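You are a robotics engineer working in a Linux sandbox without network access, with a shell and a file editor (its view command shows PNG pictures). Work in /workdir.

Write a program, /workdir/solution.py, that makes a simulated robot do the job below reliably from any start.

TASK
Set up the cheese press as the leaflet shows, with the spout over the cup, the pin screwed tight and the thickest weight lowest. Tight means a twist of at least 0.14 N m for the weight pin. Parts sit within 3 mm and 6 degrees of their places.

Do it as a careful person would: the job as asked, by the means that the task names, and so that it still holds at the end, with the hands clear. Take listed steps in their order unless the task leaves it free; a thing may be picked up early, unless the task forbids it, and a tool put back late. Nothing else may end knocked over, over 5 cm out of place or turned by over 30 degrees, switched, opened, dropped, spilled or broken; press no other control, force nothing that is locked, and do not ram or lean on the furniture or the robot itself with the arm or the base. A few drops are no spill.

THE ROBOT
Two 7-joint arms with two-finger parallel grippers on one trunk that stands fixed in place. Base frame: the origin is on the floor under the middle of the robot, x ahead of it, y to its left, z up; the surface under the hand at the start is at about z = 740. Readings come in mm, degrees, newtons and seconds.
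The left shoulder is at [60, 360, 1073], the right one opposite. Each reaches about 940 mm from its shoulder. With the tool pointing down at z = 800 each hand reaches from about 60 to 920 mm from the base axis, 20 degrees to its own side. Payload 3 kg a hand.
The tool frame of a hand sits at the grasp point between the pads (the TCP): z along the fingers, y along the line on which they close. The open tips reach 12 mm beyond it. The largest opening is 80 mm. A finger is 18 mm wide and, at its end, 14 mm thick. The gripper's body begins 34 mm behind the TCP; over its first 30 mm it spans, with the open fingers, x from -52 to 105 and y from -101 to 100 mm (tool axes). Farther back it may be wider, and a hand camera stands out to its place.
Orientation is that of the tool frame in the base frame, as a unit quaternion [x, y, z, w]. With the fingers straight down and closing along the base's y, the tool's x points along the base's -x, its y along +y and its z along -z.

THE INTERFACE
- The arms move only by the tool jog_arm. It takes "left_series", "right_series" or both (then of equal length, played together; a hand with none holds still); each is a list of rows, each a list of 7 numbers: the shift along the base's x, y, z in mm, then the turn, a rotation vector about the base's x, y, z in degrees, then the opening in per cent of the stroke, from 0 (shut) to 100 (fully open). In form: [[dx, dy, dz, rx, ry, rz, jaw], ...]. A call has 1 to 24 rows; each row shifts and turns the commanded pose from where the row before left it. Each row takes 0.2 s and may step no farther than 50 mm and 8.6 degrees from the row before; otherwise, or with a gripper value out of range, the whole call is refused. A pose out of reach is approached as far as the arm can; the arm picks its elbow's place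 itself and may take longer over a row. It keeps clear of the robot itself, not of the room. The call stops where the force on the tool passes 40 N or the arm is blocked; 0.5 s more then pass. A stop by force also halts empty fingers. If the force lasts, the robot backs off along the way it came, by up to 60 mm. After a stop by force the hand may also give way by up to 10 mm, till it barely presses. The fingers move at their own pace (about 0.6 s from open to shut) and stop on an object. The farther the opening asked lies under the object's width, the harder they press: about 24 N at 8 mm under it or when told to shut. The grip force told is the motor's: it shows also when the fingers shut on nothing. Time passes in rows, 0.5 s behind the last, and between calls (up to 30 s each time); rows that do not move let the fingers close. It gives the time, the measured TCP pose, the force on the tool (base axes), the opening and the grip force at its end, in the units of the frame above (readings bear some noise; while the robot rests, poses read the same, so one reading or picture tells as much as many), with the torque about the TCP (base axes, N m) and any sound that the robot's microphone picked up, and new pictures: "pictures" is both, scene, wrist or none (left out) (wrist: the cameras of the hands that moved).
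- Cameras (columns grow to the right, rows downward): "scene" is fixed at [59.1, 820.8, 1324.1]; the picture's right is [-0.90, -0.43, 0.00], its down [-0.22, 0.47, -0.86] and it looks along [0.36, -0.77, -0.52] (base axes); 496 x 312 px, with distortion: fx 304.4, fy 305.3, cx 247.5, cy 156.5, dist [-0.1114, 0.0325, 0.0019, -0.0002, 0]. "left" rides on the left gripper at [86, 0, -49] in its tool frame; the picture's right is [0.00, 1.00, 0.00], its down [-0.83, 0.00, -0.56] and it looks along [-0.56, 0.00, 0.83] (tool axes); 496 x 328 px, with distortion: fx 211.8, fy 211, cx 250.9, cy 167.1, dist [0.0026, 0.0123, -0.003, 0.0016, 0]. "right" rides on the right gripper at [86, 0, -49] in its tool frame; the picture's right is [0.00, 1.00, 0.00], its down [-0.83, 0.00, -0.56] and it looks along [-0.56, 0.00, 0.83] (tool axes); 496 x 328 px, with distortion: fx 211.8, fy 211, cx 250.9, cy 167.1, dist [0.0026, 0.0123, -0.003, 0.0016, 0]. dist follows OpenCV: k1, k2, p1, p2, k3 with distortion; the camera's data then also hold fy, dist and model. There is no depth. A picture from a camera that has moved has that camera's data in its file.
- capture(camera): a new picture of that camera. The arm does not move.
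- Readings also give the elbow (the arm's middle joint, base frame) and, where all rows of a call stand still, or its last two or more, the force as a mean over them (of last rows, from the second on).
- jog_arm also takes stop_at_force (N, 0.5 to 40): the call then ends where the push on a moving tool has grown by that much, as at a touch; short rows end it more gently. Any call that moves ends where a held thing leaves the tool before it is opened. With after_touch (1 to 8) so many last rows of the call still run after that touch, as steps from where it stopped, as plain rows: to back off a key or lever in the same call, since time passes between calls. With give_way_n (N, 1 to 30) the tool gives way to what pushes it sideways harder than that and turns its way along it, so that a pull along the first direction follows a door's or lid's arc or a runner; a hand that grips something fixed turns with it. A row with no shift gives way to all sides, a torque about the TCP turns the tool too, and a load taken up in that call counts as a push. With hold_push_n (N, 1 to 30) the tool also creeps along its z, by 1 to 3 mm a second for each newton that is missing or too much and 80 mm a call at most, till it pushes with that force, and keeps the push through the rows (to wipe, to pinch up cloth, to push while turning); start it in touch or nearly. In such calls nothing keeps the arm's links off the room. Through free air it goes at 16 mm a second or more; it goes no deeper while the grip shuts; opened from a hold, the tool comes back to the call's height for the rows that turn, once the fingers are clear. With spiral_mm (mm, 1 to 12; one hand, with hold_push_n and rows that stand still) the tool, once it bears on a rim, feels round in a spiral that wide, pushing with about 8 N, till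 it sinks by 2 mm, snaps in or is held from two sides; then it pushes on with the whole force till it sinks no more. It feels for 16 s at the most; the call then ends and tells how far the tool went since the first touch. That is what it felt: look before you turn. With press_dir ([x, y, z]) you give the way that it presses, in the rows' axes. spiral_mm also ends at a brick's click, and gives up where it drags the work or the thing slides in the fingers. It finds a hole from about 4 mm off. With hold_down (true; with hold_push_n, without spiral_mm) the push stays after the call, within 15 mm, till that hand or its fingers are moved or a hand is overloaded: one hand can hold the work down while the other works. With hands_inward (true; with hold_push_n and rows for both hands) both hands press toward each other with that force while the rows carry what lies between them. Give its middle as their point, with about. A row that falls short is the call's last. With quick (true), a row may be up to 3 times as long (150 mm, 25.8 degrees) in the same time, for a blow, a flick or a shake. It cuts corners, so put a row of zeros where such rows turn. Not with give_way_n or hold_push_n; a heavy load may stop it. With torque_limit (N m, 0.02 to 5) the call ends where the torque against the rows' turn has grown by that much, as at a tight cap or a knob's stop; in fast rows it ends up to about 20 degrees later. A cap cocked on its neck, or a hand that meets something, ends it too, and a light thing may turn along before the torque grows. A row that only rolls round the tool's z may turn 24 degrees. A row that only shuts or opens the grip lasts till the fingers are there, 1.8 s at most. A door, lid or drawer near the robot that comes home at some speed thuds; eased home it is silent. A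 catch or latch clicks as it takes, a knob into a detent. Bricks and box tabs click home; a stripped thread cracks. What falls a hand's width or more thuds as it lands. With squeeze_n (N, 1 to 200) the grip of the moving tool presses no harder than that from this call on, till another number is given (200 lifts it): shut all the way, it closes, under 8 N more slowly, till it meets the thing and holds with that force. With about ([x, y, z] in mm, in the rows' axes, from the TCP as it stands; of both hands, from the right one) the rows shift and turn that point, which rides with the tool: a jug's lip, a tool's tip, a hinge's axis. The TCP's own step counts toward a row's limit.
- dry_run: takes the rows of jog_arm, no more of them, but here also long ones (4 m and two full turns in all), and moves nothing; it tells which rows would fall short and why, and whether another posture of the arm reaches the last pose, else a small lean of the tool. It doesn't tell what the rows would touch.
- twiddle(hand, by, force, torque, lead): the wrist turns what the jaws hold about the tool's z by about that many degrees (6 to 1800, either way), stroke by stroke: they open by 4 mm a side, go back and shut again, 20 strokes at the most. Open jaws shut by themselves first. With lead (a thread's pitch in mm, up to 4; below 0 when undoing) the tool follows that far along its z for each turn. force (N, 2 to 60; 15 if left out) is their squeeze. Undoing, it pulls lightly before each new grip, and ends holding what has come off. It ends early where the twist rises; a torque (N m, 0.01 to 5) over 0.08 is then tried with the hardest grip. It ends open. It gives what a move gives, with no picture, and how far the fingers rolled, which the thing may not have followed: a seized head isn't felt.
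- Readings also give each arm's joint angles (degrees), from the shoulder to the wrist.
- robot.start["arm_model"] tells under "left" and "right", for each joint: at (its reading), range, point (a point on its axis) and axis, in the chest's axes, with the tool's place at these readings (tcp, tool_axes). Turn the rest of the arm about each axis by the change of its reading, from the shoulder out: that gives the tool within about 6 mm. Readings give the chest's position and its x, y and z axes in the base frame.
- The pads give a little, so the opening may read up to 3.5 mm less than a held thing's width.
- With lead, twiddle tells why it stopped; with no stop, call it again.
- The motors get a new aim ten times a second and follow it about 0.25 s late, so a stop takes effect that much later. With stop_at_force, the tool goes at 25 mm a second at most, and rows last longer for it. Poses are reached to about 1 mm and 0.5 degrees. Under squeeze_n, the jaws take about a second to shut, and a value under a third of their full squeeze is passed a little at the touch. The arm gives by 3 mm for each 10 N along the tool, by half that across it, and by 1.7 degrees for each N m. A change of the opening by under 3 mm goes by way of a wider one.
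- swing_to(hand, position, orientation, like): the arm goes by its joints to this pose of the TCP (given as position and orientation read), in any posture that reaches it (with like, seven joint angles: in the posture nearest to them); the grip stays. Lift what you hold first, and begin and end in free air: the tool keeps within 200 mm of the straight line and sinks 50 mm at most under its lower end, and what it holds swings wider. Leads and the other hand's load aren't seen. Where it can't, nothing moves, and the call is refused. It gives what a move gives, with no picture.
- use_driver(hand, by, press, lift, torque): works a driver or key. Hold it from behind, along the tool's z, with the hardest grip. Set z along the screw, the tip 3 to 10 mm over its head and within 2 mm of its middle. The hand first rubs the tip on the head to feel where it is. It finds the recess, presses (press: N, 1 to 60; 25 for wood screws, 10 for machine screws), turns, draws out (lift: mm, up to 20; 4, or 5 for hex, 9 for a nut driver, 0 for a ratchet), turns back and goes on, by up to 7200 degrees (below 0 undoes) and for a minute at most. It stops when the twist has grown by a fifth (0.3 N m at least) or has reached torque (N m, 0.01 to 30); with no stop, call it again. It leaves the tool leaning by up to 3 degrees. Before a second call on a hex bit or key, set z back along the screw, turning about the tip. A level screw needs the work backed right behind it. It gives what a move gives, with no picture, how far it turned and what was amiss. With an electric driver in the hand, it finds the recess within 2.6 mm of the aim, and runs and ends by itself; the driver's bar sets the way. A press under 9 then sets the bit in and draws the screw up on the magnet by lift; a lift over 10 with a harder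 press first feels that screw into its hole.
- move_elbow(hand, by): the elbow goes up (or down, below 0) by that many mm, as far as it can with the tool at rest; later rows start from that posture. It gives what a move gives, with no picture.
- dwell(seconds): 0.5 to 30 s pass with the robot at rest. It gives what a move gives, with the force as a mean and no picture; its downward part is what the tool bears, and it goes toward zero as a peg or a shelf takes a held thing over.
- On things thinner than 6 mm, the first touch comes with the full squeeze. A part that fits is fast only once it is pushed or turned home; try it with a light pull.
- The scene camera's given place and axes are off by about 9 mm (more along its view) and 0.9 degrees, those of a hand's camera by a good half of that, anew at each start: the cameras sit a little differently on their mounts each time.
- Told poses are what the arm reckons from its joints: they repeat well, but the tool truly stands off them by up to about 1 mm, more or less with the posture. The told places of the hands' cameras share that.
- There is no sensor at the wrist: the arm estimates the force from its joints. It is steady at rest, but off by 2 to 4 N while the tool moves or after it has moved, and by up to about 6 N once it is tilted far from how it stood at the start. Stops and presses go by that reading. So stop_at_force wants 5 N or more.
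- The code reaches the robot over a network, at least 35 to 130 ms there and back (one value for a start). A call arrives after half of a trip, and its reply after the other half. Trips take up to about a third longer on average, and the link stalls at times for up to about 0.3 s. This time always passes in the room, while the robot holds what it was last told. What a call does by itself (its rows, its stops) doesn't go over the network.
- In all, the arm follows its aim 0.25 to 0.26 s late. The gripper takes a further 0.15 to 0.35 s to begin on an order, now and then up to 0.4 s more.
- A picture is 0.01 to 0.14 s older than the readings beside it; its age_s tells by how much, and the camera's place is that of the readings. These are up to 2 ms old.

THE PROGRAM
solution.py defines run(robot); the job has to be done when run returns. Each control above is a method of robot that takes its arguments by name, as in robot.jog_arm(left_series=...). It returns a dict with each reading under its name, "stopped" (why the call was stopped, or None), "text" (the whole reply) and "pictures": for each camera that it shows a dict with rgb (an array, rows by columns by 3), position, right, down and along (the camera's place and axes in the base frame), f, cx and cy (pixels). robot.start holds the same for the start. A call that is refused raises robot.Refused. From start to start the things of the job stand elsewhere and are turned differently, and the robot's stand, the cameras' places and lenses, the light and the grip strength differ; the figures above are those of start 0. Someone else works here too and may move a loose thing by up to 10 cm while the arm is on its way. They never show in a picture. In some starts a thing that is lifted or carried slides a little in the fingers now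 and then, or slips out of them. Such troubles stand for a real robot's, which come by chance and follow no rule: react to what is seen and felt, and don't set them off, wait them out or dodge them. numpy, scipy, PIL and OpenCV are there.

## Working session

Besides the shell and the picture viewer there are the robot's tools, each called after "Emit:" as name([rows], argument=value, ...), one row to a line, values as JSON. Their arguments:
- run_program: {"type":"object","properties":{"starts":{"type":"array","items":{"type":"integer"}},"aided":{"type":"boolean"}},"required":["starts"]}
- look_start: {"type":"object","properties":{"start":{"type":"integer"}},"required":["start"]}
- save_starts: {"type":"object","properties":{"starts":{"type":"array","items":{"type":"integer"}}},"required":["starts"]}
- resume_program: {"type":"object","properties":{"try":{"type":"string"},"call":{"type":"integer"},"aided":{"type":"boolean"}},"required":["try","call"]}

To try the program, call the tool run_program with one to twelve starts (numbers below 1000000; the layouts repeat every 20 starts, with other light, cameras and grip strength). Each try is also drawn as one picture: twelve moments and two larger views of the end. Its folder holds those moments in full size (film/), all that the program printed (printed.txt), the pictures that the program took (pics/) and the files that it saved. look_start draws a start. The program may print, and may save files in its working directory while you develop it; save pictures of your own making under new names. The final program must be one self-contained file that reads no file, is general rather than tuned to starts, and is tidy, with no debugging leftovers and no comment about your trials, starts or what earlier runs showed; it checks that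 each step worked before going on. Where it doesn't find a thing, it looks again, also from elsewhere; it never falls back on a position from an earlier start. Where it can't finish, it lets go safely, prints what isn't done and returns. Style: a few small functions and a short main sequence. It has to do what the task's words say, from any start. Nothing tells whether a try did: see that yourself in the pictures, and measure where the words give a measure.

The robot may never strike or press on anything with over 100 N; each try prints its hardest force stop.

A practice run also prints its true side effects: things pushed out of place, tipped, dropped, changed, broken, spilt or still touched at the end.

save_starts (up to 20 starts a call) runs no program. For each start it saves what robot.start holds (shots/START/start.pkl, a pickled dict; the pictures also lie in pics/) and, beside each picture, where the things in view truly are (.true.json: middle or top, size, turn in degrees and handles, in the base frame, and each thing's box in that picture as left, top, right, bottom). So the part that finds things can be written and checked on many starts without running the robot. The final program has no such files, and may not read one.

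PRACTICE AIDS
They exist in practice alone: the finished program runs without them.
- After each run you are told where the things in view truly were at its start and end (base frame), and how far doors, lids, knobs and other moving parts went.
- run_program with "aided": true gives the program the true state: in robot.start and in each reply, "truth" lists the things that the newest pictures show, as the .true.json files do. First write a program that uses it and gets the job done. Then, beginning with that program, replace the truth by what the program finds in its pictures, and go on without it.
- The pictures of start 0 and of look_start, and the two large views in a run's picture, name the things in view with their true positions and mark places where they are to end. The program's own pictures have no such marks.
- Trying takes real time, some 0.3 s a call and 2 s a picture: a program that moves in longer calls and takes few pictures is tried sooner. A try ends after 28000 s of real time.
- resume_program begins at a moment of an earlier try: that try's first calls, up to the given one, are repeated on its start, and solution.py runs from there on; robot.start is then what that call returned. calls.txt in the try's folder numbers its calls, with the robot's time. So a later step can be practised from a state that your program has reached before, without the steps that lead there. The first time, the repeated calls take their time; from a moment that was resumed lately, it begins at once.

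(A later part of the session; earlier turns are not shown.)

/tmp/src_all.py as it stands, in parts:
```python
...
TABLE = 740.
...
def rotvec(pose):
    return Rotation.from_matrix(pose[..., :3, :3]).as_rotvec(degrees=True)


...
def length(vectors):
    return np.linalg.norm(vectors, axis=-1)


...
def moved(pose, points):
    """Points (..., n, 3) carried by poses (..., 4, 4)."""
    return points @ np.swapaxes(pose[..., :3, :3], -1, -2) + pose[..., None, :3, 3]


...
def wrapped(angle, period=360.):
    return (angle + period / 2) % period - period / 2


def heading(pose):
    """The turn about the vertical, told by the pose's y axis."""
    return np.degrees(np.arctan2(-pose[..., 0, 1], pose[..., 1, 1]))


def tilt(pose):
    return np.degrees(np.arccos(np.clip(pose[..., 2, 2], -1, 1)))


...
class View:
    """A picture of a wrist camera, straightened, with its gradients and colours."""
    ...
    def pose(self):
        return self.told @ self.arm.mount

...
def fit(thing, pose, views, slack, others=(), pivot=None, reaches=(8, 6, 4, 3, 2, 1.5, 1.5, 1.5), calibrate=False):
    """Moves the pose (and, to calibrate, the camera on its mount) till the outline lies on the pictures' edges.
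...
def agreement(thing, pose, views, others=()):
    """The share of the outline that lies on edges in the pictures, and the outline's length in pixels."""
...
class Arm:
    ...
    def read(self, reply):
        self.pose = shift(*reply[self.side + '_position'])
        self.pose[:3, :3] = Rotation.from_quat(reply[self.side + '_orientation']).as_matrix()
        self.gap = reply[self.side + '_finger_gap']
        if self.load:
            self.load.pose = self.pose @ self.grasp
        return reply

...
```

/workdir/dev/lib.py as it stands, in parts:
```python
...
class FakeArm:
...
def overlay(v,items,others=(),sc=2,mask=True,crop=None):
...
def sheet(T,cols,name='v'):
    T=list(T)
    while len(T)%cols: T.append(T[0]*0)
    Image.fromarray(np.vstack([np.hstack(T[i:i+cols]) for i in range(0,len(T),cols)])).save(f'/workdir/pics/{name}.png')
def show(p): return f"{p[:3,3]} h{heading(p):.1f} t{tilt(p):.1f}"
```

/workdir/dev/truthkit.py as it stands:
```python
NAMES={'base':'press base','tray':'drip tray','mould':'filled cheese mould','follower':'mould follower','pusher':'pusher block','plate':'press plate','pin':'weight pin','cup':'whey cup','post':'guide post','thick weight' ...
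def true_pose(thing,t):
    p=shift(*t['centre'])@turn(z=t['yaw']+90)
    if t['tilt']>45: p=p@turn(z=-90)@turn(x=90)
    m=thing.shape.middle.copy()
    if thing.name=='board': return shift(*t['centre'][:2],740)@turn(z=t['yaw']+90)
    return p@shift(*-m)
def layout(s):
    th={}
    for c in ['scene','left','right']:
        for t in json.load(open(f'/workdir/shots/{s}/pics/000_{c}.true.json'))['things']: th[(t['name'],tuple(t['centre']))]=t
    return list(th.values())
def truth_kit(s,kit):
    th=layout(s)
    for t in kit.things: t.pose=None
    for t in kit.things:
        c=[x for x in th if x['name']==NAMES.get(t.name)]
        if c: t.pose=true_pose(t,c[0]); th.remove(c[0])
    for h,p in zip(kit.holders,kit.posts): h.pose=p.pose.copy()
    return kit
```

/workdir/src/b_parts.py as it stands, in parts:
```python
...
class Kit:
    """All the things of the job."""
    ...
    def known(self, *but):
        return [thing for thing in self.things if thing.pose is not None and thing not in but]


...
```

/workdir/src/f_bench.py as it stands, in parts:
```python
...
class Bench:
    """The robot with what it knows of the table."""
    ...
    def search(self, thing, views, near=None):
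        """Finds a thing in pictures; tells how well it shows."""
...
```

```bash
cd /workdir; ls runs runs/012_start1 runs/012_start1/pics | head -80; cat runs/012_start1/printed.txt | head -30; ls pics; ls shots/1 shots/1/pics; cat shots/1/pics/000_scene.true.json | head -c 2500
```

```text
runs:
002_start1
003_start17
004_start17
005_start4
006_start13
007_start18
008_start18
009_start18
010_start18
011_start18
012_start1
012_start8

runs/012_start1:
calls.txt
film
film.png
pics
printed.txt
shots.pkl
solution.py

runs/012_start1/pics:
000_left.json
000_left.png
000_right.json
000_right.png
000_scene.json
000_scene.png
011_left.json
011_left.png
015_left.json
015_left.png
021_left.json
021_left.png
025_left.json
025_left.png
035_right.json
035_right.png
040_right.json
040_right.png
045_right.json
045_right.png
050_right.json
050_right.png
061_left.json
061_left.png
066_left.json
066_left.png
070_left.json
070_left.png
075_left.json
075_left.png
080_left.json
080_left.png
091_right.json
091_right.png
096_right.json
096_right.png
100_right.json
100_right.png
105_right.json
105_right.png
110_right.json
110_right.png
found True [608.4 -25.3 730. ] 8 67
left 5 [-0.1  0.9 -0.8] [ 0.17 -0.36 -0.12] [607.6 -29.9 728.6] 101
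right 5 [0.4 4.5 5.8] [-0.18  0.   -0.  ] [607.6 -31.  734.9] 144
sheet_scene0.png
sheet_scene1.png
v.png
v1.png
v2.png
v3.png
w.png
shots/1:
pics
start.pkl

shots/1/pics:
000_left.json
000_left.png
000_left.true.json
000_right.json
000_right.png
000_right.true.json
000_scene.json
000_scene.png
000_scene.true.json
{"time_s": 0.0, "things": [{"name": "press base", "centre": [573.0, -31.0, 767.0], "size": [190.0, 205.0, 54.0], "yaw": -88.0, "tilt": 0, "foot_top_z": [740.0, 794.0], "box": [187, 159, 272, 200]}, {"name": "guide post", "centre": [668.0, -196.0, 834.0], "size": [14.0, 14.0, 172.0], "yaw": -91.0, "tilt": 0, "foot_top_z": [748.0, 920.0], "box": [283, 134, 291, 192]}, {"name": "guide post", "centre": [666.0, -251.0, 834.0], "size": [14.0, 14.0, 172.0], "yaw": -91.0, "tilt": 0, "foot_top_z": [748.0, 920.0], "box": [297, 139, 305, 198]}, {"name": "guide post", "centre": [665.0, -306.0, 834.0], "size": [14.0, 14.0, 172.0], "yaw": -91.0, "tilt": 0, "foot_top_z": [748.0, 920.0], "box": [311, 144, 321, 206]}, {"name": "guide post", "centre": [664.0, -361.0, 834.0], "size": [14.0, 14.0, 172.0], "yaw": -91.0, "tilt": 0, "foot_top_z": [748.0, 920.0], "box": [327, 149, 338, 214]}, {"name": "drip tray", "centre": [467.0, 154.0, 758.0], "size": [120.0, 156.0, 20.0], "yaw": 86.0, "tilt": 0, "foot_top_z": [748.0, 768.0], "box": [140, 164, 190, 182]}, {"name": "filled cheese mould", "centre": [524.0, 410.0, 788.0], "size": [94.0, 94.0, 80.0], "yaw": -156.0, "tilt": 0, "foot_top_z": [748.0, 828.0], "box": [140, 131, 166, 157]}, {"name": "mould follower", "centre": [557.0, -208.0, 765.0], "size": [84.0, 84.0, 34.0], "yaw": -91.0, "tilt": 0, "foot_top_z": [748.0, 782.0], "box": [238, 194, 272, 215]}, {"name": "pusher block", "centre": [532.0, -452.0, 768.0], "size": [46.0, 46.0, 40.0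], "yaw": -67.0, "tilt": 0, "foot_top_z": [748.0, 788.0], "box": [304, 230, 329, 259]}, {"name": "press plate", "centre": [647.0, 206.0, 780.0], "size": [190.0, 128.0, 46.0], "yaw": -92.0, "tilt": 0, "foot_top_z": [757.0, 803.0], "box": [180, 147, 236, 167]}, {"name": "thick weight", "centre": [467.0, -299.0, 763.0], "size": [58.0, 58.0, 30.0], "yaw": -17.0, "tilt": 0, "foot_top_z": [748.0, 778.0], "box": [232, 213, 259, 238]}, {"name": "medium weight", "centre": [402.0, -126.0, 754.0], "size": [58.0, 58.0, 18.0], "yaw": -104.0, "tilt": 10, "foot_top_z": [739.0, 769.0], "box": [172, 202, 197, 215]}, {"name": "thin weight", "centre": [373.0, -314.0, 754.0], "size": [58.0, 58.0, 12.0], "yaw": 79.0, "tilt": 0, "foot_top_z": [748.0, 760.0], "box": [196, 234, 225, 253]}, {"name": "whey cup", "centre": [441.0, -442.0, 769.0], "size": [54.0, 54.0, 42.0], "yaw": -54.0, "tilt": 0, "foot_top_z": [748.0, 790.0], "box": [263, 237, 292, 272]}, {"name": "weight pin", "centre": [701.0, -521.0, 752.0], "size": [2
```

View /workdir/start0/pics/000_scene.png

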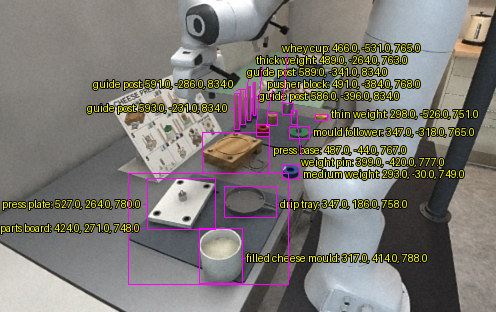

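```bash
cd /workdir; cat > dev/shots.py <<'EOF'
exec(open('/workdir/dev/lib.py').read()); exec(open('/workdir/dev/truthkit.py').read())
def load(run):
    shots=pickle.load(open(f'/workdir/runs/{run}/shots.pkl','rb')); arms={'left':FakeArm(),'right':FakeArm()}; V=[]; truth={}
    for i,s in enumerate(shots):
        a=arms[s['side']]; a.side=s['side']; a.pose=s['pose']; a.gap=s['gap']; v=View(a,s['pic']); v.name=f"{i}{s['side'][0]}"; v.tool=s['pose']; V.append(v)
        tr=s['truth']; tr=tr['things'] if isinstance(tr,dict) else tr
        for t in tr or []: truth[(t['name'],tuple(t['centre']))]=t
    return arms,V,list(truth.values())
EOF
cat > dev/t6.py <<'EOF'
exec(open('/workdir/dev/shots.py').read())
for run in ['012_start1','012_start8']:
    arms,V,truth=load(run); kit=Kit(); b=kit.base
    tb=true_pose(b,[t for t in truth if t['name']=='press base'][0]); print(run,show(tb))
    for side,vs in (('left',V[8:13]),('right',V[13:18])):
      for tr in (3,10,30,100):
       for zs in (5,1):
        TRUST=tr
        arms[side].mount=np.eye(4)
        p=fit(b,tb,vs,[10,10,zs,.05,.05,5],reaches=(12,12,8,6,4,3,2,1.5,1.5),calibrate=True)
        print(side,tr,zs,show(p),arms[side].mount[:3,3],rotvec(arms[side].mount),[round(agreement(b,p,[v])[0],2) for v in vs])
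    sheet([overlay(v,[(b,p)],sc=1) for v in V],4,'v'+run[-1])
EOF
python3 dev/t6.py
```

```text
012_start1 [607.23 -29.8  740.  ] h2.0 t0.0
left 3 5 [607.62 -29.9  732.66] h1.4 t0.0 [-0.17  1.85 -4.51] [ 0.12 -0.35 -0.13] [np.float64(0.9), np.float64(0.87), np.float64(0.88), np.float64(0.86), np.float64(0.84)]
left 3 1 [607.62 -29.9  739.32] h1.4 t0.0 [ -0.18   3.42 -10.58] [ 0.02 -0.34 -0.13] [np.float64(0.9), np.float64(0.87), np.float64(0.87), np.float64(0.86), np.float64(0.84)]
left 10 5 [607.62 -29.93 732.54] h1.5 t0.0 [ 1.17  2.82 -4.49] [ 0.27 -0.55 -0.24] [np.float64(0.9), np.float64(0.88), np.float64(0.88), np.float64(0.86), np.float64(0.84)]
left 10 1 [607.62 -29.94 739.29] h1.5 t0.0 [  1.2    4.73 -10.79] [ 0.22 -0.56 -0.24] [np.float64(0.9), np.float64(0.88), np.float64(0.88), np.float64(0.86), np.float64(0.84)]
left 30 5 [607.64 -29.95 732.77] h1.5 t0.1 [ 1.85  3.35 -4.72] [ 0.34 -0.66 -0.28] [np.float64(0.9), np.float64(0.88), np.float64(0.88), np.float64(0.86), np.float64(0.84)]
left 30 1 [607.64 -29.96 739.3 ] h1.5 t0.1 [  1.83   5.36 -10.86] [ 0.32 -0.65 -0.28] [np.float64(0.9), np.float64(0.88), np.float64(0.88), np.float64(0.85), np.float64(0.84)]
left 100 5 [607.69 -29.96 734.02] h1.5 t0.2 [ 2.03  3.89 -5.85] [ 0.36 -0.69 -0.27] [np.float64(0.89), np.float64(0.88), np.float64(0.88), np.float64(0.86), np.float64(0.84)]
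left 100 1 [607.68 -29.98 739.38] h1.5 t0.2 [  2.     5.62 -10.91] [ 0.35 -0.68 -0.27] [np.float64(0.89), np.float64(0.88), np.float64(0.88), np.float64(0.86), np.float64(0.84)]
right 3 5 [607.62 -31.03 739.41] h1.5 t0.0 [0.42 5.64 1.61] [-0.23  0.01 -0.01] [np.float64(0.9), np.float64(0.89), np.float64(0.92), np.float64(0.9), np.float64(0.88)]
right 3 1 [607.62 -31.04 739.95] h1.5 t0.0 [0.42 5.78 1.11] [-0.24  0.01 -0.01] [np.float64(0.9), np.float64(0.89), np.float64(0.92), np.float64(0.9), np.float64(0.88)]
right 10 5 [607.62 -31.04 739.25] h1.4 t0.0 [0.62 6.28 1.79] [-0.12 -0.03 -0.  ] [np.float64(0.9), np.float64(0.9), np.float64(0.92), np.float64(0.89), np.float64(0.87)]
right 10 1 [607.62 -31.04 739.94] h1.4 t0.0 [0.62 6.49 1.14] [-0.12 -0.03 -0.  ] [np.float64(0.9), np.float64(0.9), np.float64(0.92), np.float64(0.89), np.float64(0.87)]
right 30 5 [607.63 -31.05 739.07] h1.4 t0.1 [0.84 6.59 1.96] [-0.06 -0.06  0.03] [np.float64(0.9), np.float64(0.89), np.float64(0.92), np.float64(0.89), np.float64(0.87)]
right 30 1 [607.63 -31.05 739.93] h1.4 t0.1 [0.86 6.88 1.15] [-0.06 -0.07  0.03] [np.float64(0.9), np.float64(0.9), np.float64(0.92), np.float64(0.89), np.float64(0.87)]
right 100 5 [607.68 -31.08 738.7 ] h1.2 t0.2 [1.32 6.71 2.35] [-0.02 -0.15  0.18] [np.float64(0.9), np.float64(0.9), np.float64(0.92), np.float64(0.89), np.float64(0.87)]
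right 100 1 [607.68 -31.08 739.93] h1.2 t0.2 [1.33 7.11 1.19] [-0.02 -0.16  0.18] [np.float64(0.9), np.float64(0.9), np.float64(0.92), np.float64(0.89), np.float64(0.87)]
012_start8 [704.2   33.79 740.  ] h3.0 t0.0
left 3 5 [704.79  34.65 737.81] h3.3 t0.0 [-0.21  3.31 -0.3 ] [ 0.21 -0.02  0.01] [np.float64(0.94), np.float64(0.96), np.float64(0.95), np.float64(0.94), np.float64(0.93)]
left 3 1 [704.79  34.66 739.79] h3.3 t0.0 [-0.21  3.84 -2.15] [ 0.19 -0.02  0.01] [np.float64(0.94), np.float64(0.96), np.float64(0.95), np.float64(0.94), np.float64(0.93)]
left 10 5 [704.79  34.66 737.5 ] h3.3 t0.0 [-0.08  4.25 -0.03] [ 0.37 -0.05  0.03] [np.float64(0.94), np.float64(0.96), np.float64(0.95), np.float64(0.94), np.float64(0.93)]
left 10 1 [704.79  34.66 739.77] h3.3 t0.0 [-0.07  4.92 -2.17] [ 0.36 -0.05  0.03] [np.float64(0.94), np.float64(0.96), np.float64(0.95), np.float64(0.94), np.float64(0.93)]
left 30 5 [704.81  34.66 737.09] h3.2 t0.1 [0.1  4.64 0.35] [ 0.46 -0.08  0.12] [np.float64(0.94), np.float64(0.96), np.float64(0.95), np.float64(0.94), np.float64(0.93)]
left 30 1 [704.81  34.67 739.74] h3.2 t0.1 [ 0.09  5.46 -2.14] [ 0.45 -0.08  0.12] [np.float64(0.94), np.float64(0.96), np.float64(0.95), np.float64(0.95), np.float64(0.93)]
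left 100 5 [704.85  34.67 736.23] h2.9 t0.1 [0.5  4.58 1.21] [ 0.49 -0.16  0.41] [np.float64(0.93), np.float64(0.96), np.float64(0.95), np.float64(0.95), np.float64(0.93)]
left 100 1 [704.85  34.68 739.65] h2.9 t0.1 [ 0.54  5.67 -2.03] [ 0.49 -0.17  0.41] [np.float64(0.94), np.float64(0.96), np.float64(0.95), np.float64(0.95), np.float64(0.93)]
right 3 5 [704.32  33.82 738.44] h3.5 t0.0 [ 1.84 -1.91 -9.01] [-0.05  0.11 -0.01] [np.float64(0.92), np.float64(0.86), np.float64(0.88), np.float64(0.91), np.float64(0.89)]
right 3 1 [704.29  33.82 739.72] h3.5 t0.0 [  1.81  -1.63 -10.16] [-0.08  0.11  0.  ] [np.float64(0.92), np.float64(0.85), np.float64(0.88), np.float64(0.91), np.float64(0.89)]
right 10 5 [704.29  33.8  739.54] h3.5 t0.0 [  2.    -2.07 -10.13] [-0.15  0.08 -0.03] [np.float64(0.92), np.float64(0.85), np.float64(0.88), np.float64(0.9), np.float64(0.89)]
right 10 1 [704.28  33.8  739.93] h3.5 t0.0 [  1.98  -1.92 -10.51] [-0.14  0.09 -0.01] [np.float64(0.92), np.float64(0.86), np.float64(0.88), np.float64(0.9), np.float64(0.89)]
right 30 5 [704.29  33.79 739.89] h3.5 t0.0 [  2.05  -2.14 -10.48] [-0.18  0.07 -0.04] [np.float64(0.92), np.float64(0.85), np.float64(0.88), np.float64(0.9), np.float64(0.89)]
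right 30 1 [704.28  33.78 740.06] h3.5 t0.0 [  2.09  -2.03 -10.65] [-0.17  0.07 -0.02] [np.float64(0.92), np.float64(0.86), np.float64(0.88), np.float64(0.91), np.float64(0.89)]
right 100 5 [704.3   33.76 740.04] h3.7 t0.1 [  1.87  -2.13 -10.61] [-0.18  0.11 -0.18] [np.float64(0.92), np.float64(0.86), np.float64(0.88), np.float64(0.9), np.float64(0.89)]
right 100 1 [704.3   33.76 740.12] h3.7 t0.1 [  1.9   -2.06 -10.68] [-0.18  0.1  -0.15] [np.float64(0.92), np.float64(0.86), np.float64(0.88), np.float64(0.9), np.float64(0.89)]
```

```bash
cd /workdir; cat > dev/t7.py <<'EOF'
exec(open('/workdir/dev/shots.py').read())
def compare(kit,truth):
    out=[]
    for t in kit.things:
        c=[x for x in truth if x['name']==NAMES.get(t.name)]
        if not c: 
            if t.name!='holder': out.append(f'{t.name}: no truth')
            continue
        if t.pose is None: out.append(f'{t.name}: MISSING'); continue
        m=moved(t.pose,t.shape.middle[None])[0]; x=min(c,key=lambda x:length((m-x['centre'])[:2]))
        out.append(f"{t.name:14s} d={m-x['centre']} tilt {tilt(t.pose):.0f}/{x['tilt']} yaw {wrapped(heading(t.pose)-90-x['yaw'],t.period or 1e-3):.1f} "+getattr(t,'note',''))
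    return out
if __name__=='__main__':
  for run in sys.argv[1:]:
    arms,V,truth=load(run); B=Bench.__new__(Bench); B.kit=kit=Kit(); b=kit.base
    t0=time.time(); B.search(b,V[:8]); print('base',time.time()-t0)
    TRUST=10
    for side,vs in (('left',V[8:13]),('right',V[13:18])):
        b.pose[2,3]=TABLE
        b.pose=fit(b,b.pose,vs,[10,10,1,.05,.05,5],reaches=(12,12,8,6,4,3,2,1.5,1.5),calibrate=True)
    TRUST=3
    for t in kit.things[1:]:
        if t not in kit.holders:
            t0=time.time(); ok=B.search(t,V); t.note=f'{time.time()-t0:.1f}s'+(' %.2f %d'%agreement(t,t.pose,V,kit.known(t)) if ok else '')
    print(run); print('\n'.join(compare(kit,truth)))
    sheet([overlay(v,[(t,t.pose) for t in kit.known()],kit.known(),sc=2) for v in V[:8]],2,'v'+run.split('start')[1])
EOF
export OMP_NUM_THREADS=1; (python3 dev/t7.py 012_start1 > /tmp/a.txt 2>&1 &  python3 dev/t7.py 012_start8 > /tmp/b.txt 2>&1; wait); cat /tmp/a.txt /tmp/b.txt
```

```text
base 1.9967262744903564
012_start1
base           d=[ 0.38 -0.9  -0.09] tilt 0/0 yaw -0.6 
leaflet        d=[ 2.95 -2.64 -0.68] tilt 1/0 yaw -0.3 2.0s 0.81 5468
board          d=[ 0.73 -0.56 -6.97] tilt 0/0 yaw -0.1 2.9s 0.83 8905
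board          d=[ -0.31  -0.75 -11.85] tilt 0/0 yaw -0.3 2.7s 0.75 8913
plate          d=[ 1.17 -0.74 -1.23] tilt 0/0 yaw -0.1 5.2s 0.83 10776
mould          d=[ 2.09 -0.47 -1.86] tilt 0/0 yaw 0.0 0.8s 0.78 2838
tray           d=[ 1.5   0.39 -2.35] tilt 0/0 yaw 0.4 7.9s 0.76 10199
follower       d=[-0.21 -1.19 -1.24] tilt 0/0 yaw -0.0 0.7s 0.87 4712
thick weight   d=[-0.27  0.1  -1.04] tilt 0/0 yaw -0.0 0.6s 0.84 1765
medium weight  d=[-0.24  0.51 -0.89] tilt 10/10 yaw 0.0 0.6s 0.90 2774
thin weight    d=[-0.42  0.02 -1.57] tilt 0/0 yaw 0.0 0.6s 0.78 1655
post           d=[-0.04 -1.29 -3.77] tilt 0/0 yaw 0.0 3.7s 0.72 1247
post           d=[ 0.19 -1.42 -0.72] tilt 0/0 yaw 0.0 3.7s 0.71 991
post           d=[ 0.25 -1.55 -0.8 ] tilt 0/0 yaw 0.0 3.6s 0.71 1046
post           d=[ 0.31 -1.53 -0.87] tilt 0/0 yaw -0.0 3.6s 0.71 1012
pusher         d=[-0.68 -1.12 -1.52] tilt 0/0 yaw -0.0 2.7s 0.76 1394
cup            d=[-0.99 -1.33 -1.07] tilt 0/0 yaw 0.0 8.9s 0.80 1162
pin            d=[-1.27 -2.56 -2.97] tilt 90/90 yaw -0.0 11.5s 0.79 468
base 1.3015179634094238
012_start8
base           d=[ 0.15 -0.29 -0.07] tilt 0/0 yaw 0.5 
leaflet        d=[4.13 2.66 1.09] tilt 2/0 yaw 0.6 2.6s 0.89 5261
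board          d=[-1.95  0.24 -5.  ] tilt 0/0 yaw -0.1 2.4s 0.87 9331
board          d=[-36.35  -0.66 -12.34] tilt 1/0 yaw 0.5 2.3s 0.66 9538
plate          d=[-0.8   0.34 -0.52] tilt 0/0 yaw 0.0 5.5s 0.84 11133
mould          d=[-1.74  0.39 -1.  ] tilt 0/0 yaw -0.0 0.9s 0.84 2501
tray           d=[-1.16 -0.01 -1.02] tilt 0/0 yaw 0.3 7.9s 0.80 7589
follower       d=[ 1.14  1.44 -0.15] tilt 0/0 yaw 0.0 0.6s 0.77 2457
thick weight   d=[1.   2.08 0.27] tilt 11/11 yaw 0.0 0.5s 0.80 598
medium weight  d=[-0.48 -0.47 -0.3 ] tilt 0/0 yaw -0.0 0.6s 0.91 3223
thin weight    d=[1.41 0.87 0.56] tilt 0/0 yaw -0.0 0.5s 0.78 831
post           d=[ 0.51  2.99 -2.61] tilt 0/0 yaw 0.0 4.0s 0.74 2439
post           d=[ 0.96  3.02 -3.94] tilt 0/0 yaw -0.0 3.8s 0.76 1612
post           d=[ 1.02  3.06 -3.94] tilt 0/0 yaw -0.0 3.8s 0.75 1621
post           d=[ 1.05  2.92 -3.95] tilt 0/0 yaw 0.0 3.8s 0.76 1615
pusher         d=[ 0.67  0.04 -0.4 ] tilt 0/0 yaw -0.0 2.8s 0.81 2994
cup            d=[ 2.3   0.4  -0.43] tilt 0/0 yaw -0.0 10.1s 0.82 922
pin            d=[ 1.38 -2.26 -6.96] tilt 87/90 yaw 0.0 12.0s 0.67 604
```

View /workdir/pics/v8.png

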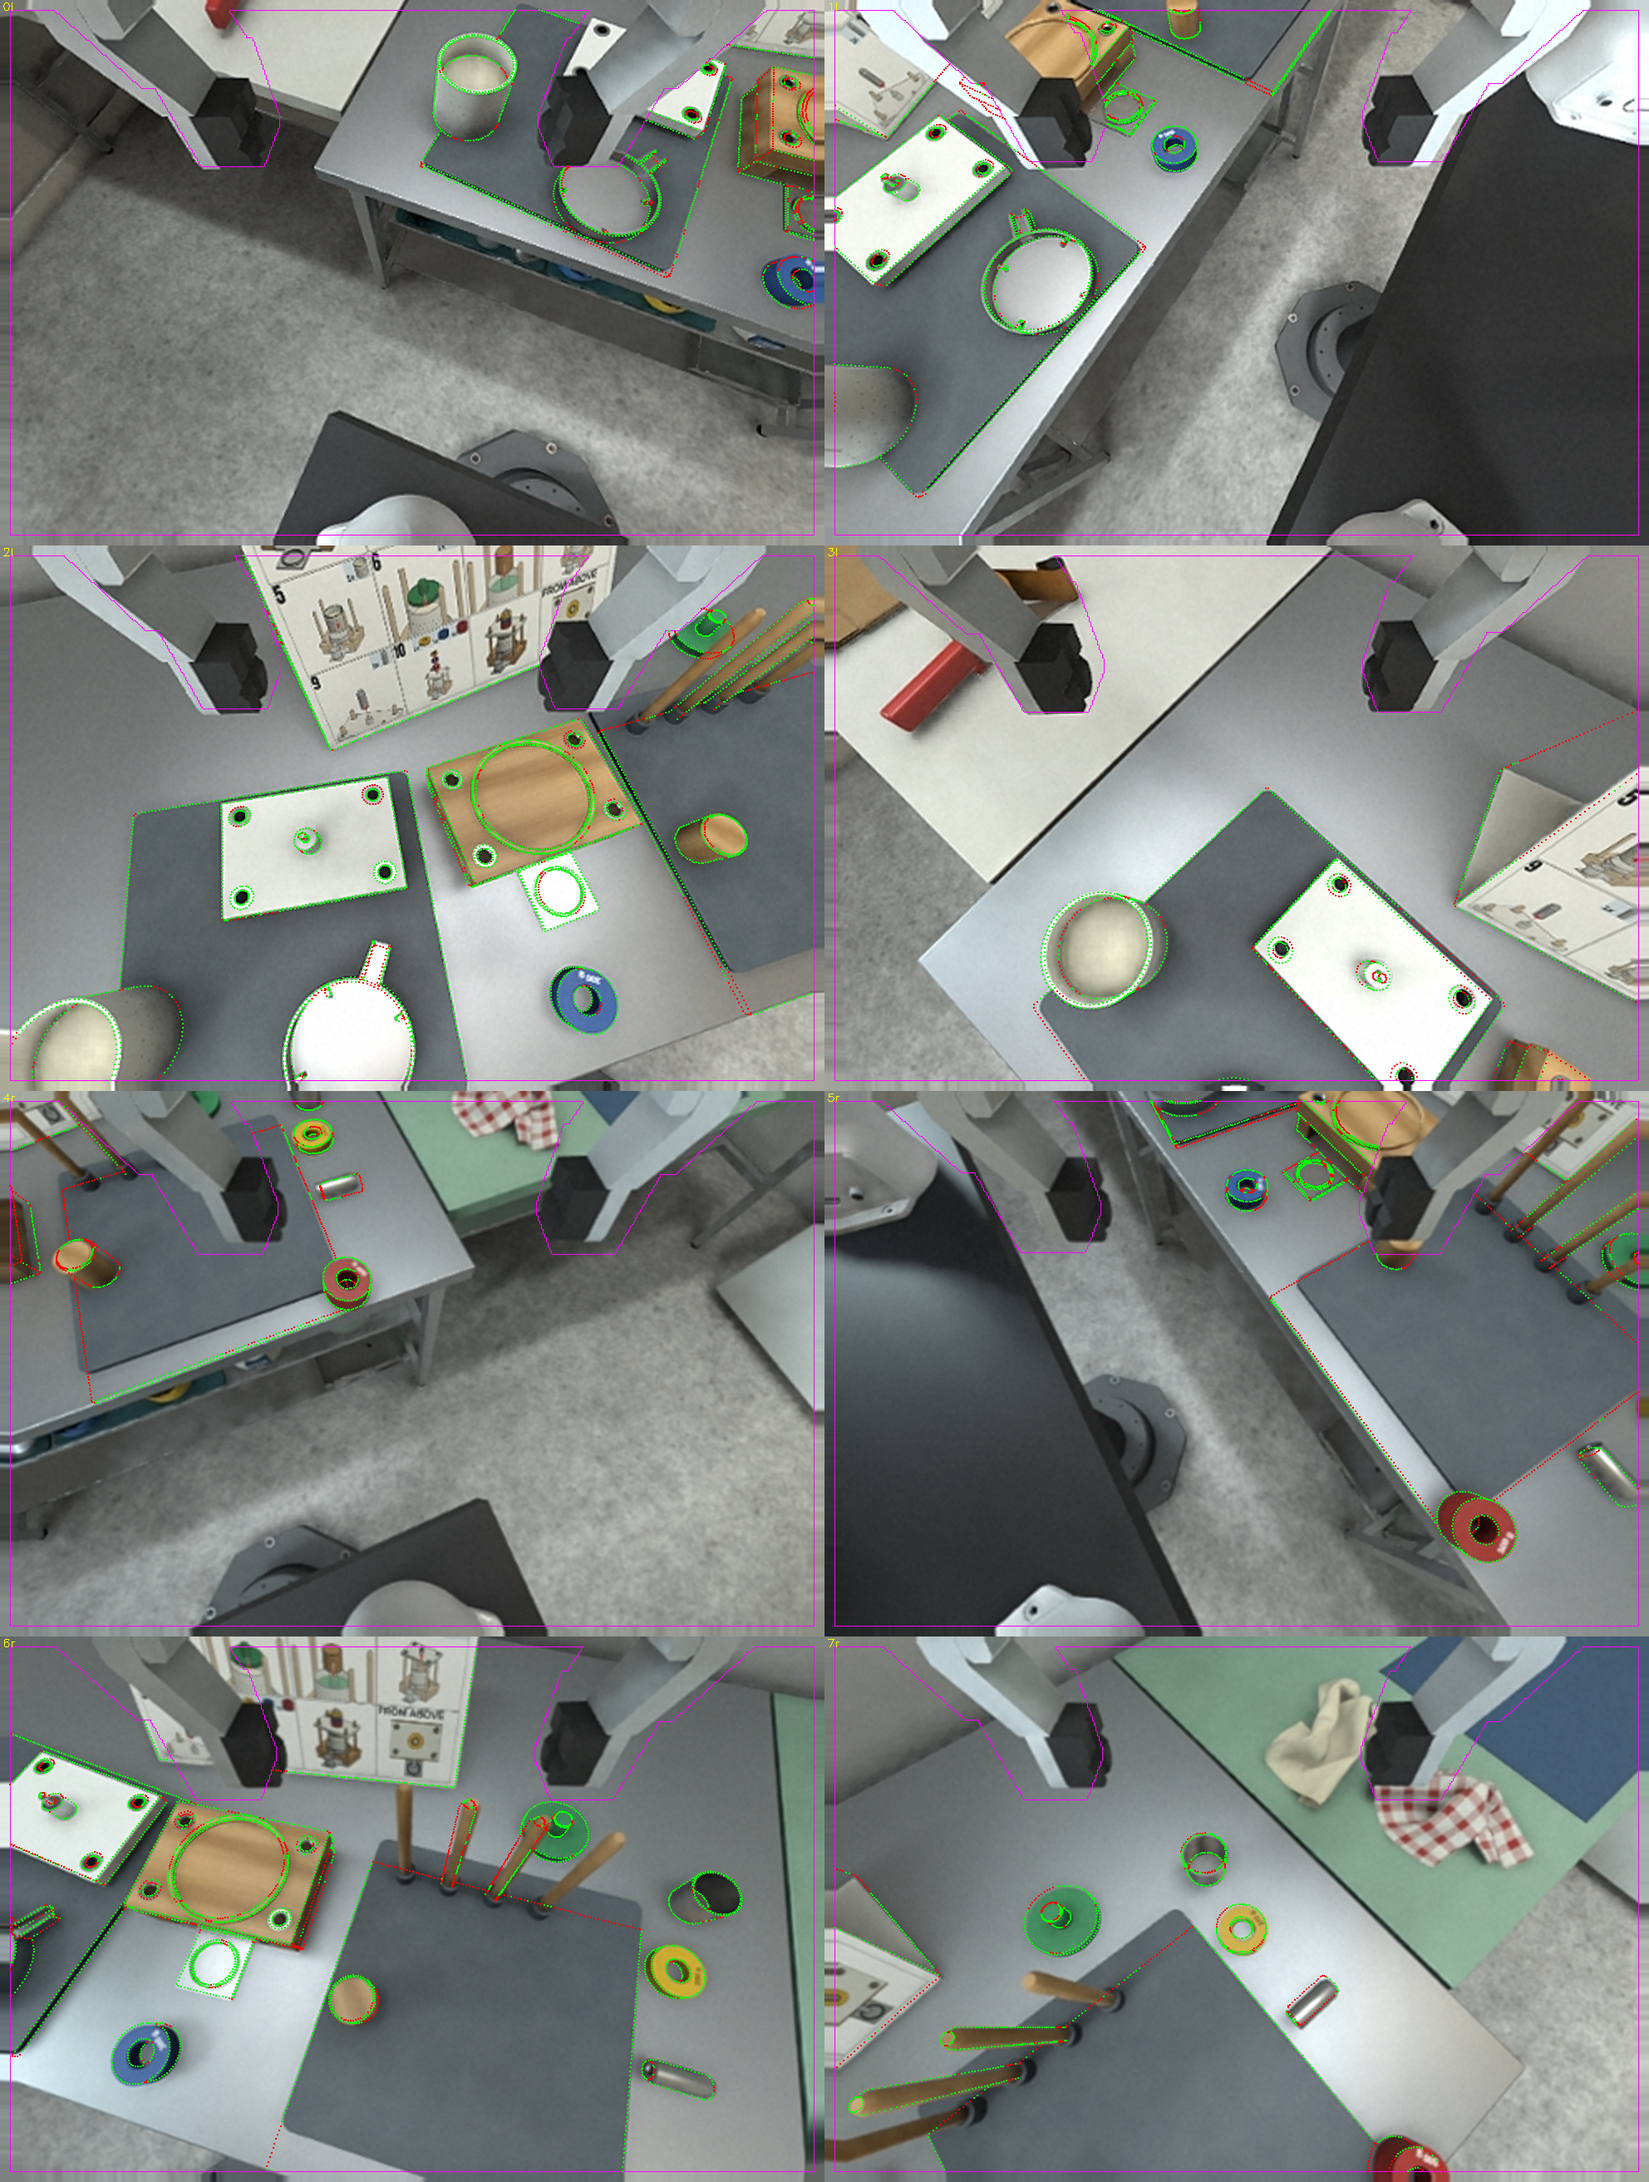

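```bash
cd /workdir; cat > /tmp/q.py <<'EOF'
exec(open('/workdir/dev/shots.py').read())
for s in range(20):
    print(s,[(t['centre'],t['size'],t['yaw']) for t in layout(s) if 'board' in t['name']], set(t['name'] for t in layout(s))-set(NAMES.values()))
EOF
python3 /tmp/q.py
```

```text
0 [([424.0, 271.0, 748.0], [330.0, 340.0, 17.0], -90.0)] set()
1 [([559.0, 254.0, 748.0], [330.0, 340.0, 17.0], -92.0)] set()
2 [([540.0, -213.0, 754.0], [330.0, 340.0, 28.0], -90.0)] set()
3 [([642.0, 255.0, 748.0], [330.0, 340.0, 17.0], -94.0)] set()
4 [([642.0, -222.0, 754.0], [330.0, 340.0, 28.0], -90.0)] set()
5 [([581.0, -415.0, 754.0], [330.0, 340.0, 28.0], -90.0)] set()
6 [([492.0, -422.0, 754.0], [330.0, 340.0, 28.0], -90.0)] set()
7 [([483.0, -261.0, 754.0], [330.0, 340.0, 28.0], -90.0)] set()
8 [([642.0, -272.0, 754.0], [330.0, 340.0, 28.0], -90.0)] set()
9 [([485.0, 202.0, 748.0], [330.0, 340.0, 17.0], -92.0)] set()
10 [([492.0, 258.0, 748.0], [330.0, 340.0, 17.0], -90.0)] set()
11 [([492.0, -372.0, 754.0], [330.0, 340.0, 28.0], -90.0)] set()
12 [([592.0, -322.0, 754.0], [330.0, 340.0, 28.0], -90.0)] set()
13 [([542.0, 208.0, 748.0], [330.0, 340.0, 17.0], -90.0)] set()
14 [([493.0, 227.0, 748.0], [330.0, 340.0, 17.0], -84.0)] set()
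15 [([442.0, -422.0, 754.0], [330.0, 340.0, 28.0], -90.0)] set()
16 [([634.0, 257.0, 748.0], [330.0, 340.0, 17.0], -86.0)] set()
17 [] set()
18 [([546.0, 281.0, 748.0], [330.0, 340.0, 17.0], -89.0)] set()
19 [([605.0, 345.0, 748.0], [330.0, 340.0, 17.0], -85.0)] set()
```

```bash
cd /workdir; cat dev/t_plan.py; cat dev/t2.py; cat dev/t4.py; cat runs/012_start1/calls.txt | head -20; tail -3 runs/012_start1/calls.txt; grep -n -i -B1 -A3 'twiddle' runs/01[01]_start18/printed.txt | head -60
```

```text
exec(open('/workdir/dev/lib.py').read()); exec(open('/workdir/dev/truthkit.py').read())
kit=Kit()
for s in map(int,sys.argv[1:]):
    rb=types.SimpleNamespace(start=pickle.load(open(f'/workdir/shots/{s}/start.pkl','rb'))); arms=[Arm(rb,'left'),Arm(rb,'right')]
    truth_kit(s,kit); B=kit.base.pose
    if kit.leaflet.pose is None: kit.leaflet.pose=shift(moved(B,kit.base.shape.middle[None])[0,0]+170,B[1,3],740)@turn(z=5)
    socks=sorted(SOCKETS,key=lambda q:-apart(B@shift(*q),kit.posts[0].pose)); posts=sorted(kit.posts,key=lambda p:apart(p.pose,B))
    steps=[(kit.cup,shift(CUP_RING,0,3.5))]+[(p,shift(*q,28)) for p,q in zip(posts,socks)]+[(kit.tray,shift(z=50)),(kit.mould,shift(z=54)),(kit.follower,shift(z=109)),(kit.pusher,shift(z=119)),(kit.plate,shift(z=159)),(kit.pin,shift(z=193))]+[(w,shift(z=z)) for w,z in zip(kit.weights,(188,203,221))]
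    t0=time.time(); out=[]
    for part,seat in steps:
        H=Heights(kit.known(part)); c,arm,g=best_grip(arms,part,part.pose,B@seat,H,(0,) if part is kit.pin else PITCHES)
        out.append(f"{part.name[:5]} "+(f"{c:.1f}{arm.side[0]}/{tilt(g@DOWN):.0f}" if arm else 'NONE')); part.pose=B@seat
    print(s,' '.join(out),round(time.time()-t0),flush=True)
exec(open('/workdir/dev/lib.py').read())
kit=Kit(); R=FakeArm(); L=FakeArm(); D='/workdir/runs/006_start13/'
R.mount,L.mount=pickle.load(open('/tmp/cal6.pkl','rb'))
V=lambda *ns:[oldview(D+n+'.pkl',R if n[0]=='R' else L) for n in ns]
def cost(t,pose,vs):
    c=0;n=0
    for v in vs:
        m,s=v.outline(t,pose)
        if not len(m): continue
        px,nr,sz,ok=v.edges_near(m,s,pose,2); e=((v.project(m,pose)-px)*nr).sum(1)
        c+=(sz*np.where(ok,e**2/(e**2+.5**2),1)).sum(); n+=sz.sum()
    return c/n
def tune(name,build,x,pose,vs,steps=(2,1,.5,.25),slack=(3,3,2,.1,.1,3),fixed=()):
    x=dict(x); t=Thing(name,build(**x)); pose=fit(t,pose,vs,slack); best=cost(t,pose,vs); c0=best
    for st in steps:
        for k in x:
            if k in fixed: continue
            for sg in(1,-1):
                n=0
                while n<4:
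                    y=dict(x); y[k]+=sg*st; u=Thing(name,build(**y)); c=cost(u,pose,vs)
                    if c<best-1e-4: best,x,t=c,y,u; n+=1
                    else: break
        pose=fit(t,pose,vs,slack,reaches=(2,1.5)); best=cost(t,pose,vs)
    print(name,round(c0,3),round(best,3),x,show(pose),rotvec(pose),flush=True); return t,pose
if __name__=='__main__':
    vs=V('Rb1','Rb3','Rb7','Rb8','Rb9','Rb10','Rb11','Rt0','Rt1','Rfol1')
    def b(zs,lx,l0,l1,r0,r1,zr,tx,tw,tz,c0,c1,cz,cx,s0,s1,sz):
        return Shape(block(-68, 68, -95, 95, zs, 50), block(-lx, lx, l0, l1, 0, zs), block(-lx, lx, -l1, -l0, 0, zs),
                 revolved((r1, 50), (r1, zr), (r0, zr), (r0, 50)), block(tx, -60, -tw, tw, 0, tz),
                 revolved((c1, tz), (c1, cz), (c0, cz), (c0, tz), x=cx),
                 *[revolved((s1, sz), (s0, sz), x=x, y=y) for x, y in SOCKETS])
    t,p=tune('base',b,dict(zs=32,lx=66,l0=54,l1=87,r0=61.5,r1=65.2,zr=54,tx=-137,tw=33,tz=4,c0=24.4,c1=26.5,cz=7,cx=-103.5,s0=8,s1=11.6,sz=50.6),shift(602,-82,739),vs)
    sheet([overlay(v,[(t,p)],sc=3,crop=900) for v in (vs[3],vs[7],vs[8],vs[9])],2)
exec(open('/workdir/dev/t2.py').read().split("if __name__")[0])
cases=[(kit.tray,shift(438,138.8,749)@turn(z=139),V('Ltray1','Ltray2')),(kit.plate,shift(674,154,757),V('Lplate1')),(kit.mould,shift(529.5,324,749),V('Lmould1','Lmould2')),(kit.mould,shift(529.5,324,749),V('Lmould1')),
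(kit.cup,shift(585,-553,744)@turn(x=11.5),V('Rcup1')),(kit.follower,shift(557.5,-267,747),V('Rfol1')),(kit.pin,shift(499.5,-350,747),V('Rpin1')),(kit.pusher,shift(497,-568,739),V('Rpush1')),(kit.weights[2],shift(437.5,-372,747),V('Rthin1')),(kit.posts[0],shift(667,-362,747),V('Rpost0'))]
for POW,re in((8,(5,3,2,1.5)),(8,(8,6,4,3,2,1.5,1.5,1.5)),(1,(8,6,4,3,2,1.5,1.5,1.5)),(1,(8,8,6,6,4,4,3,3,2,2,1.5,1.5)),(2,(8,8,6,6,4,4,3,3,2,2,1.5,1.5))):
    print(POW,re); rng=np.random.default_rng(0); out=[]
    for t,p,vs in cases:
        P=[fit(t,p@nudge(rng.normal(size=6)*[2.5,2.5,1,0,0,2]),vs,[5,5,2,.2,.2,4],reaches=re)[:3,3] for _ in range(20)]
        P=np.array(P); m=np.median(P,0); e=length(P-m); out.append(f'{t.name} {m.round(1)} {(e>.7).sum()}')
    print('  ',' | '.join(out))
1 1.1 s jog_arm
2 2.1 s jog_arm
3 2.9 s jog_arm
4 5.8 s jog_arm
5 6.6 s jog_arm
6 7.5 s jog_arm
7 10.8 s jog_arm
8 11.6 s jog_arm
9 11.6 s capture
10 12.5 s jog_arm
11 15.8 s jog_arm
12 16.6 s jog_arm
13 16.6 s capture
14 17.4 s jog_arm
15 21.0 s jog_arm
16 21.7 s jog_arm
17 21.8 s capture
18 22.6 s jog_arm
19 25.3 s jog_arm
20 26.1 s jog_arm
89 117.2 s jog_arm
90 118.0 s jog_arm
91 118.0 s capture
```

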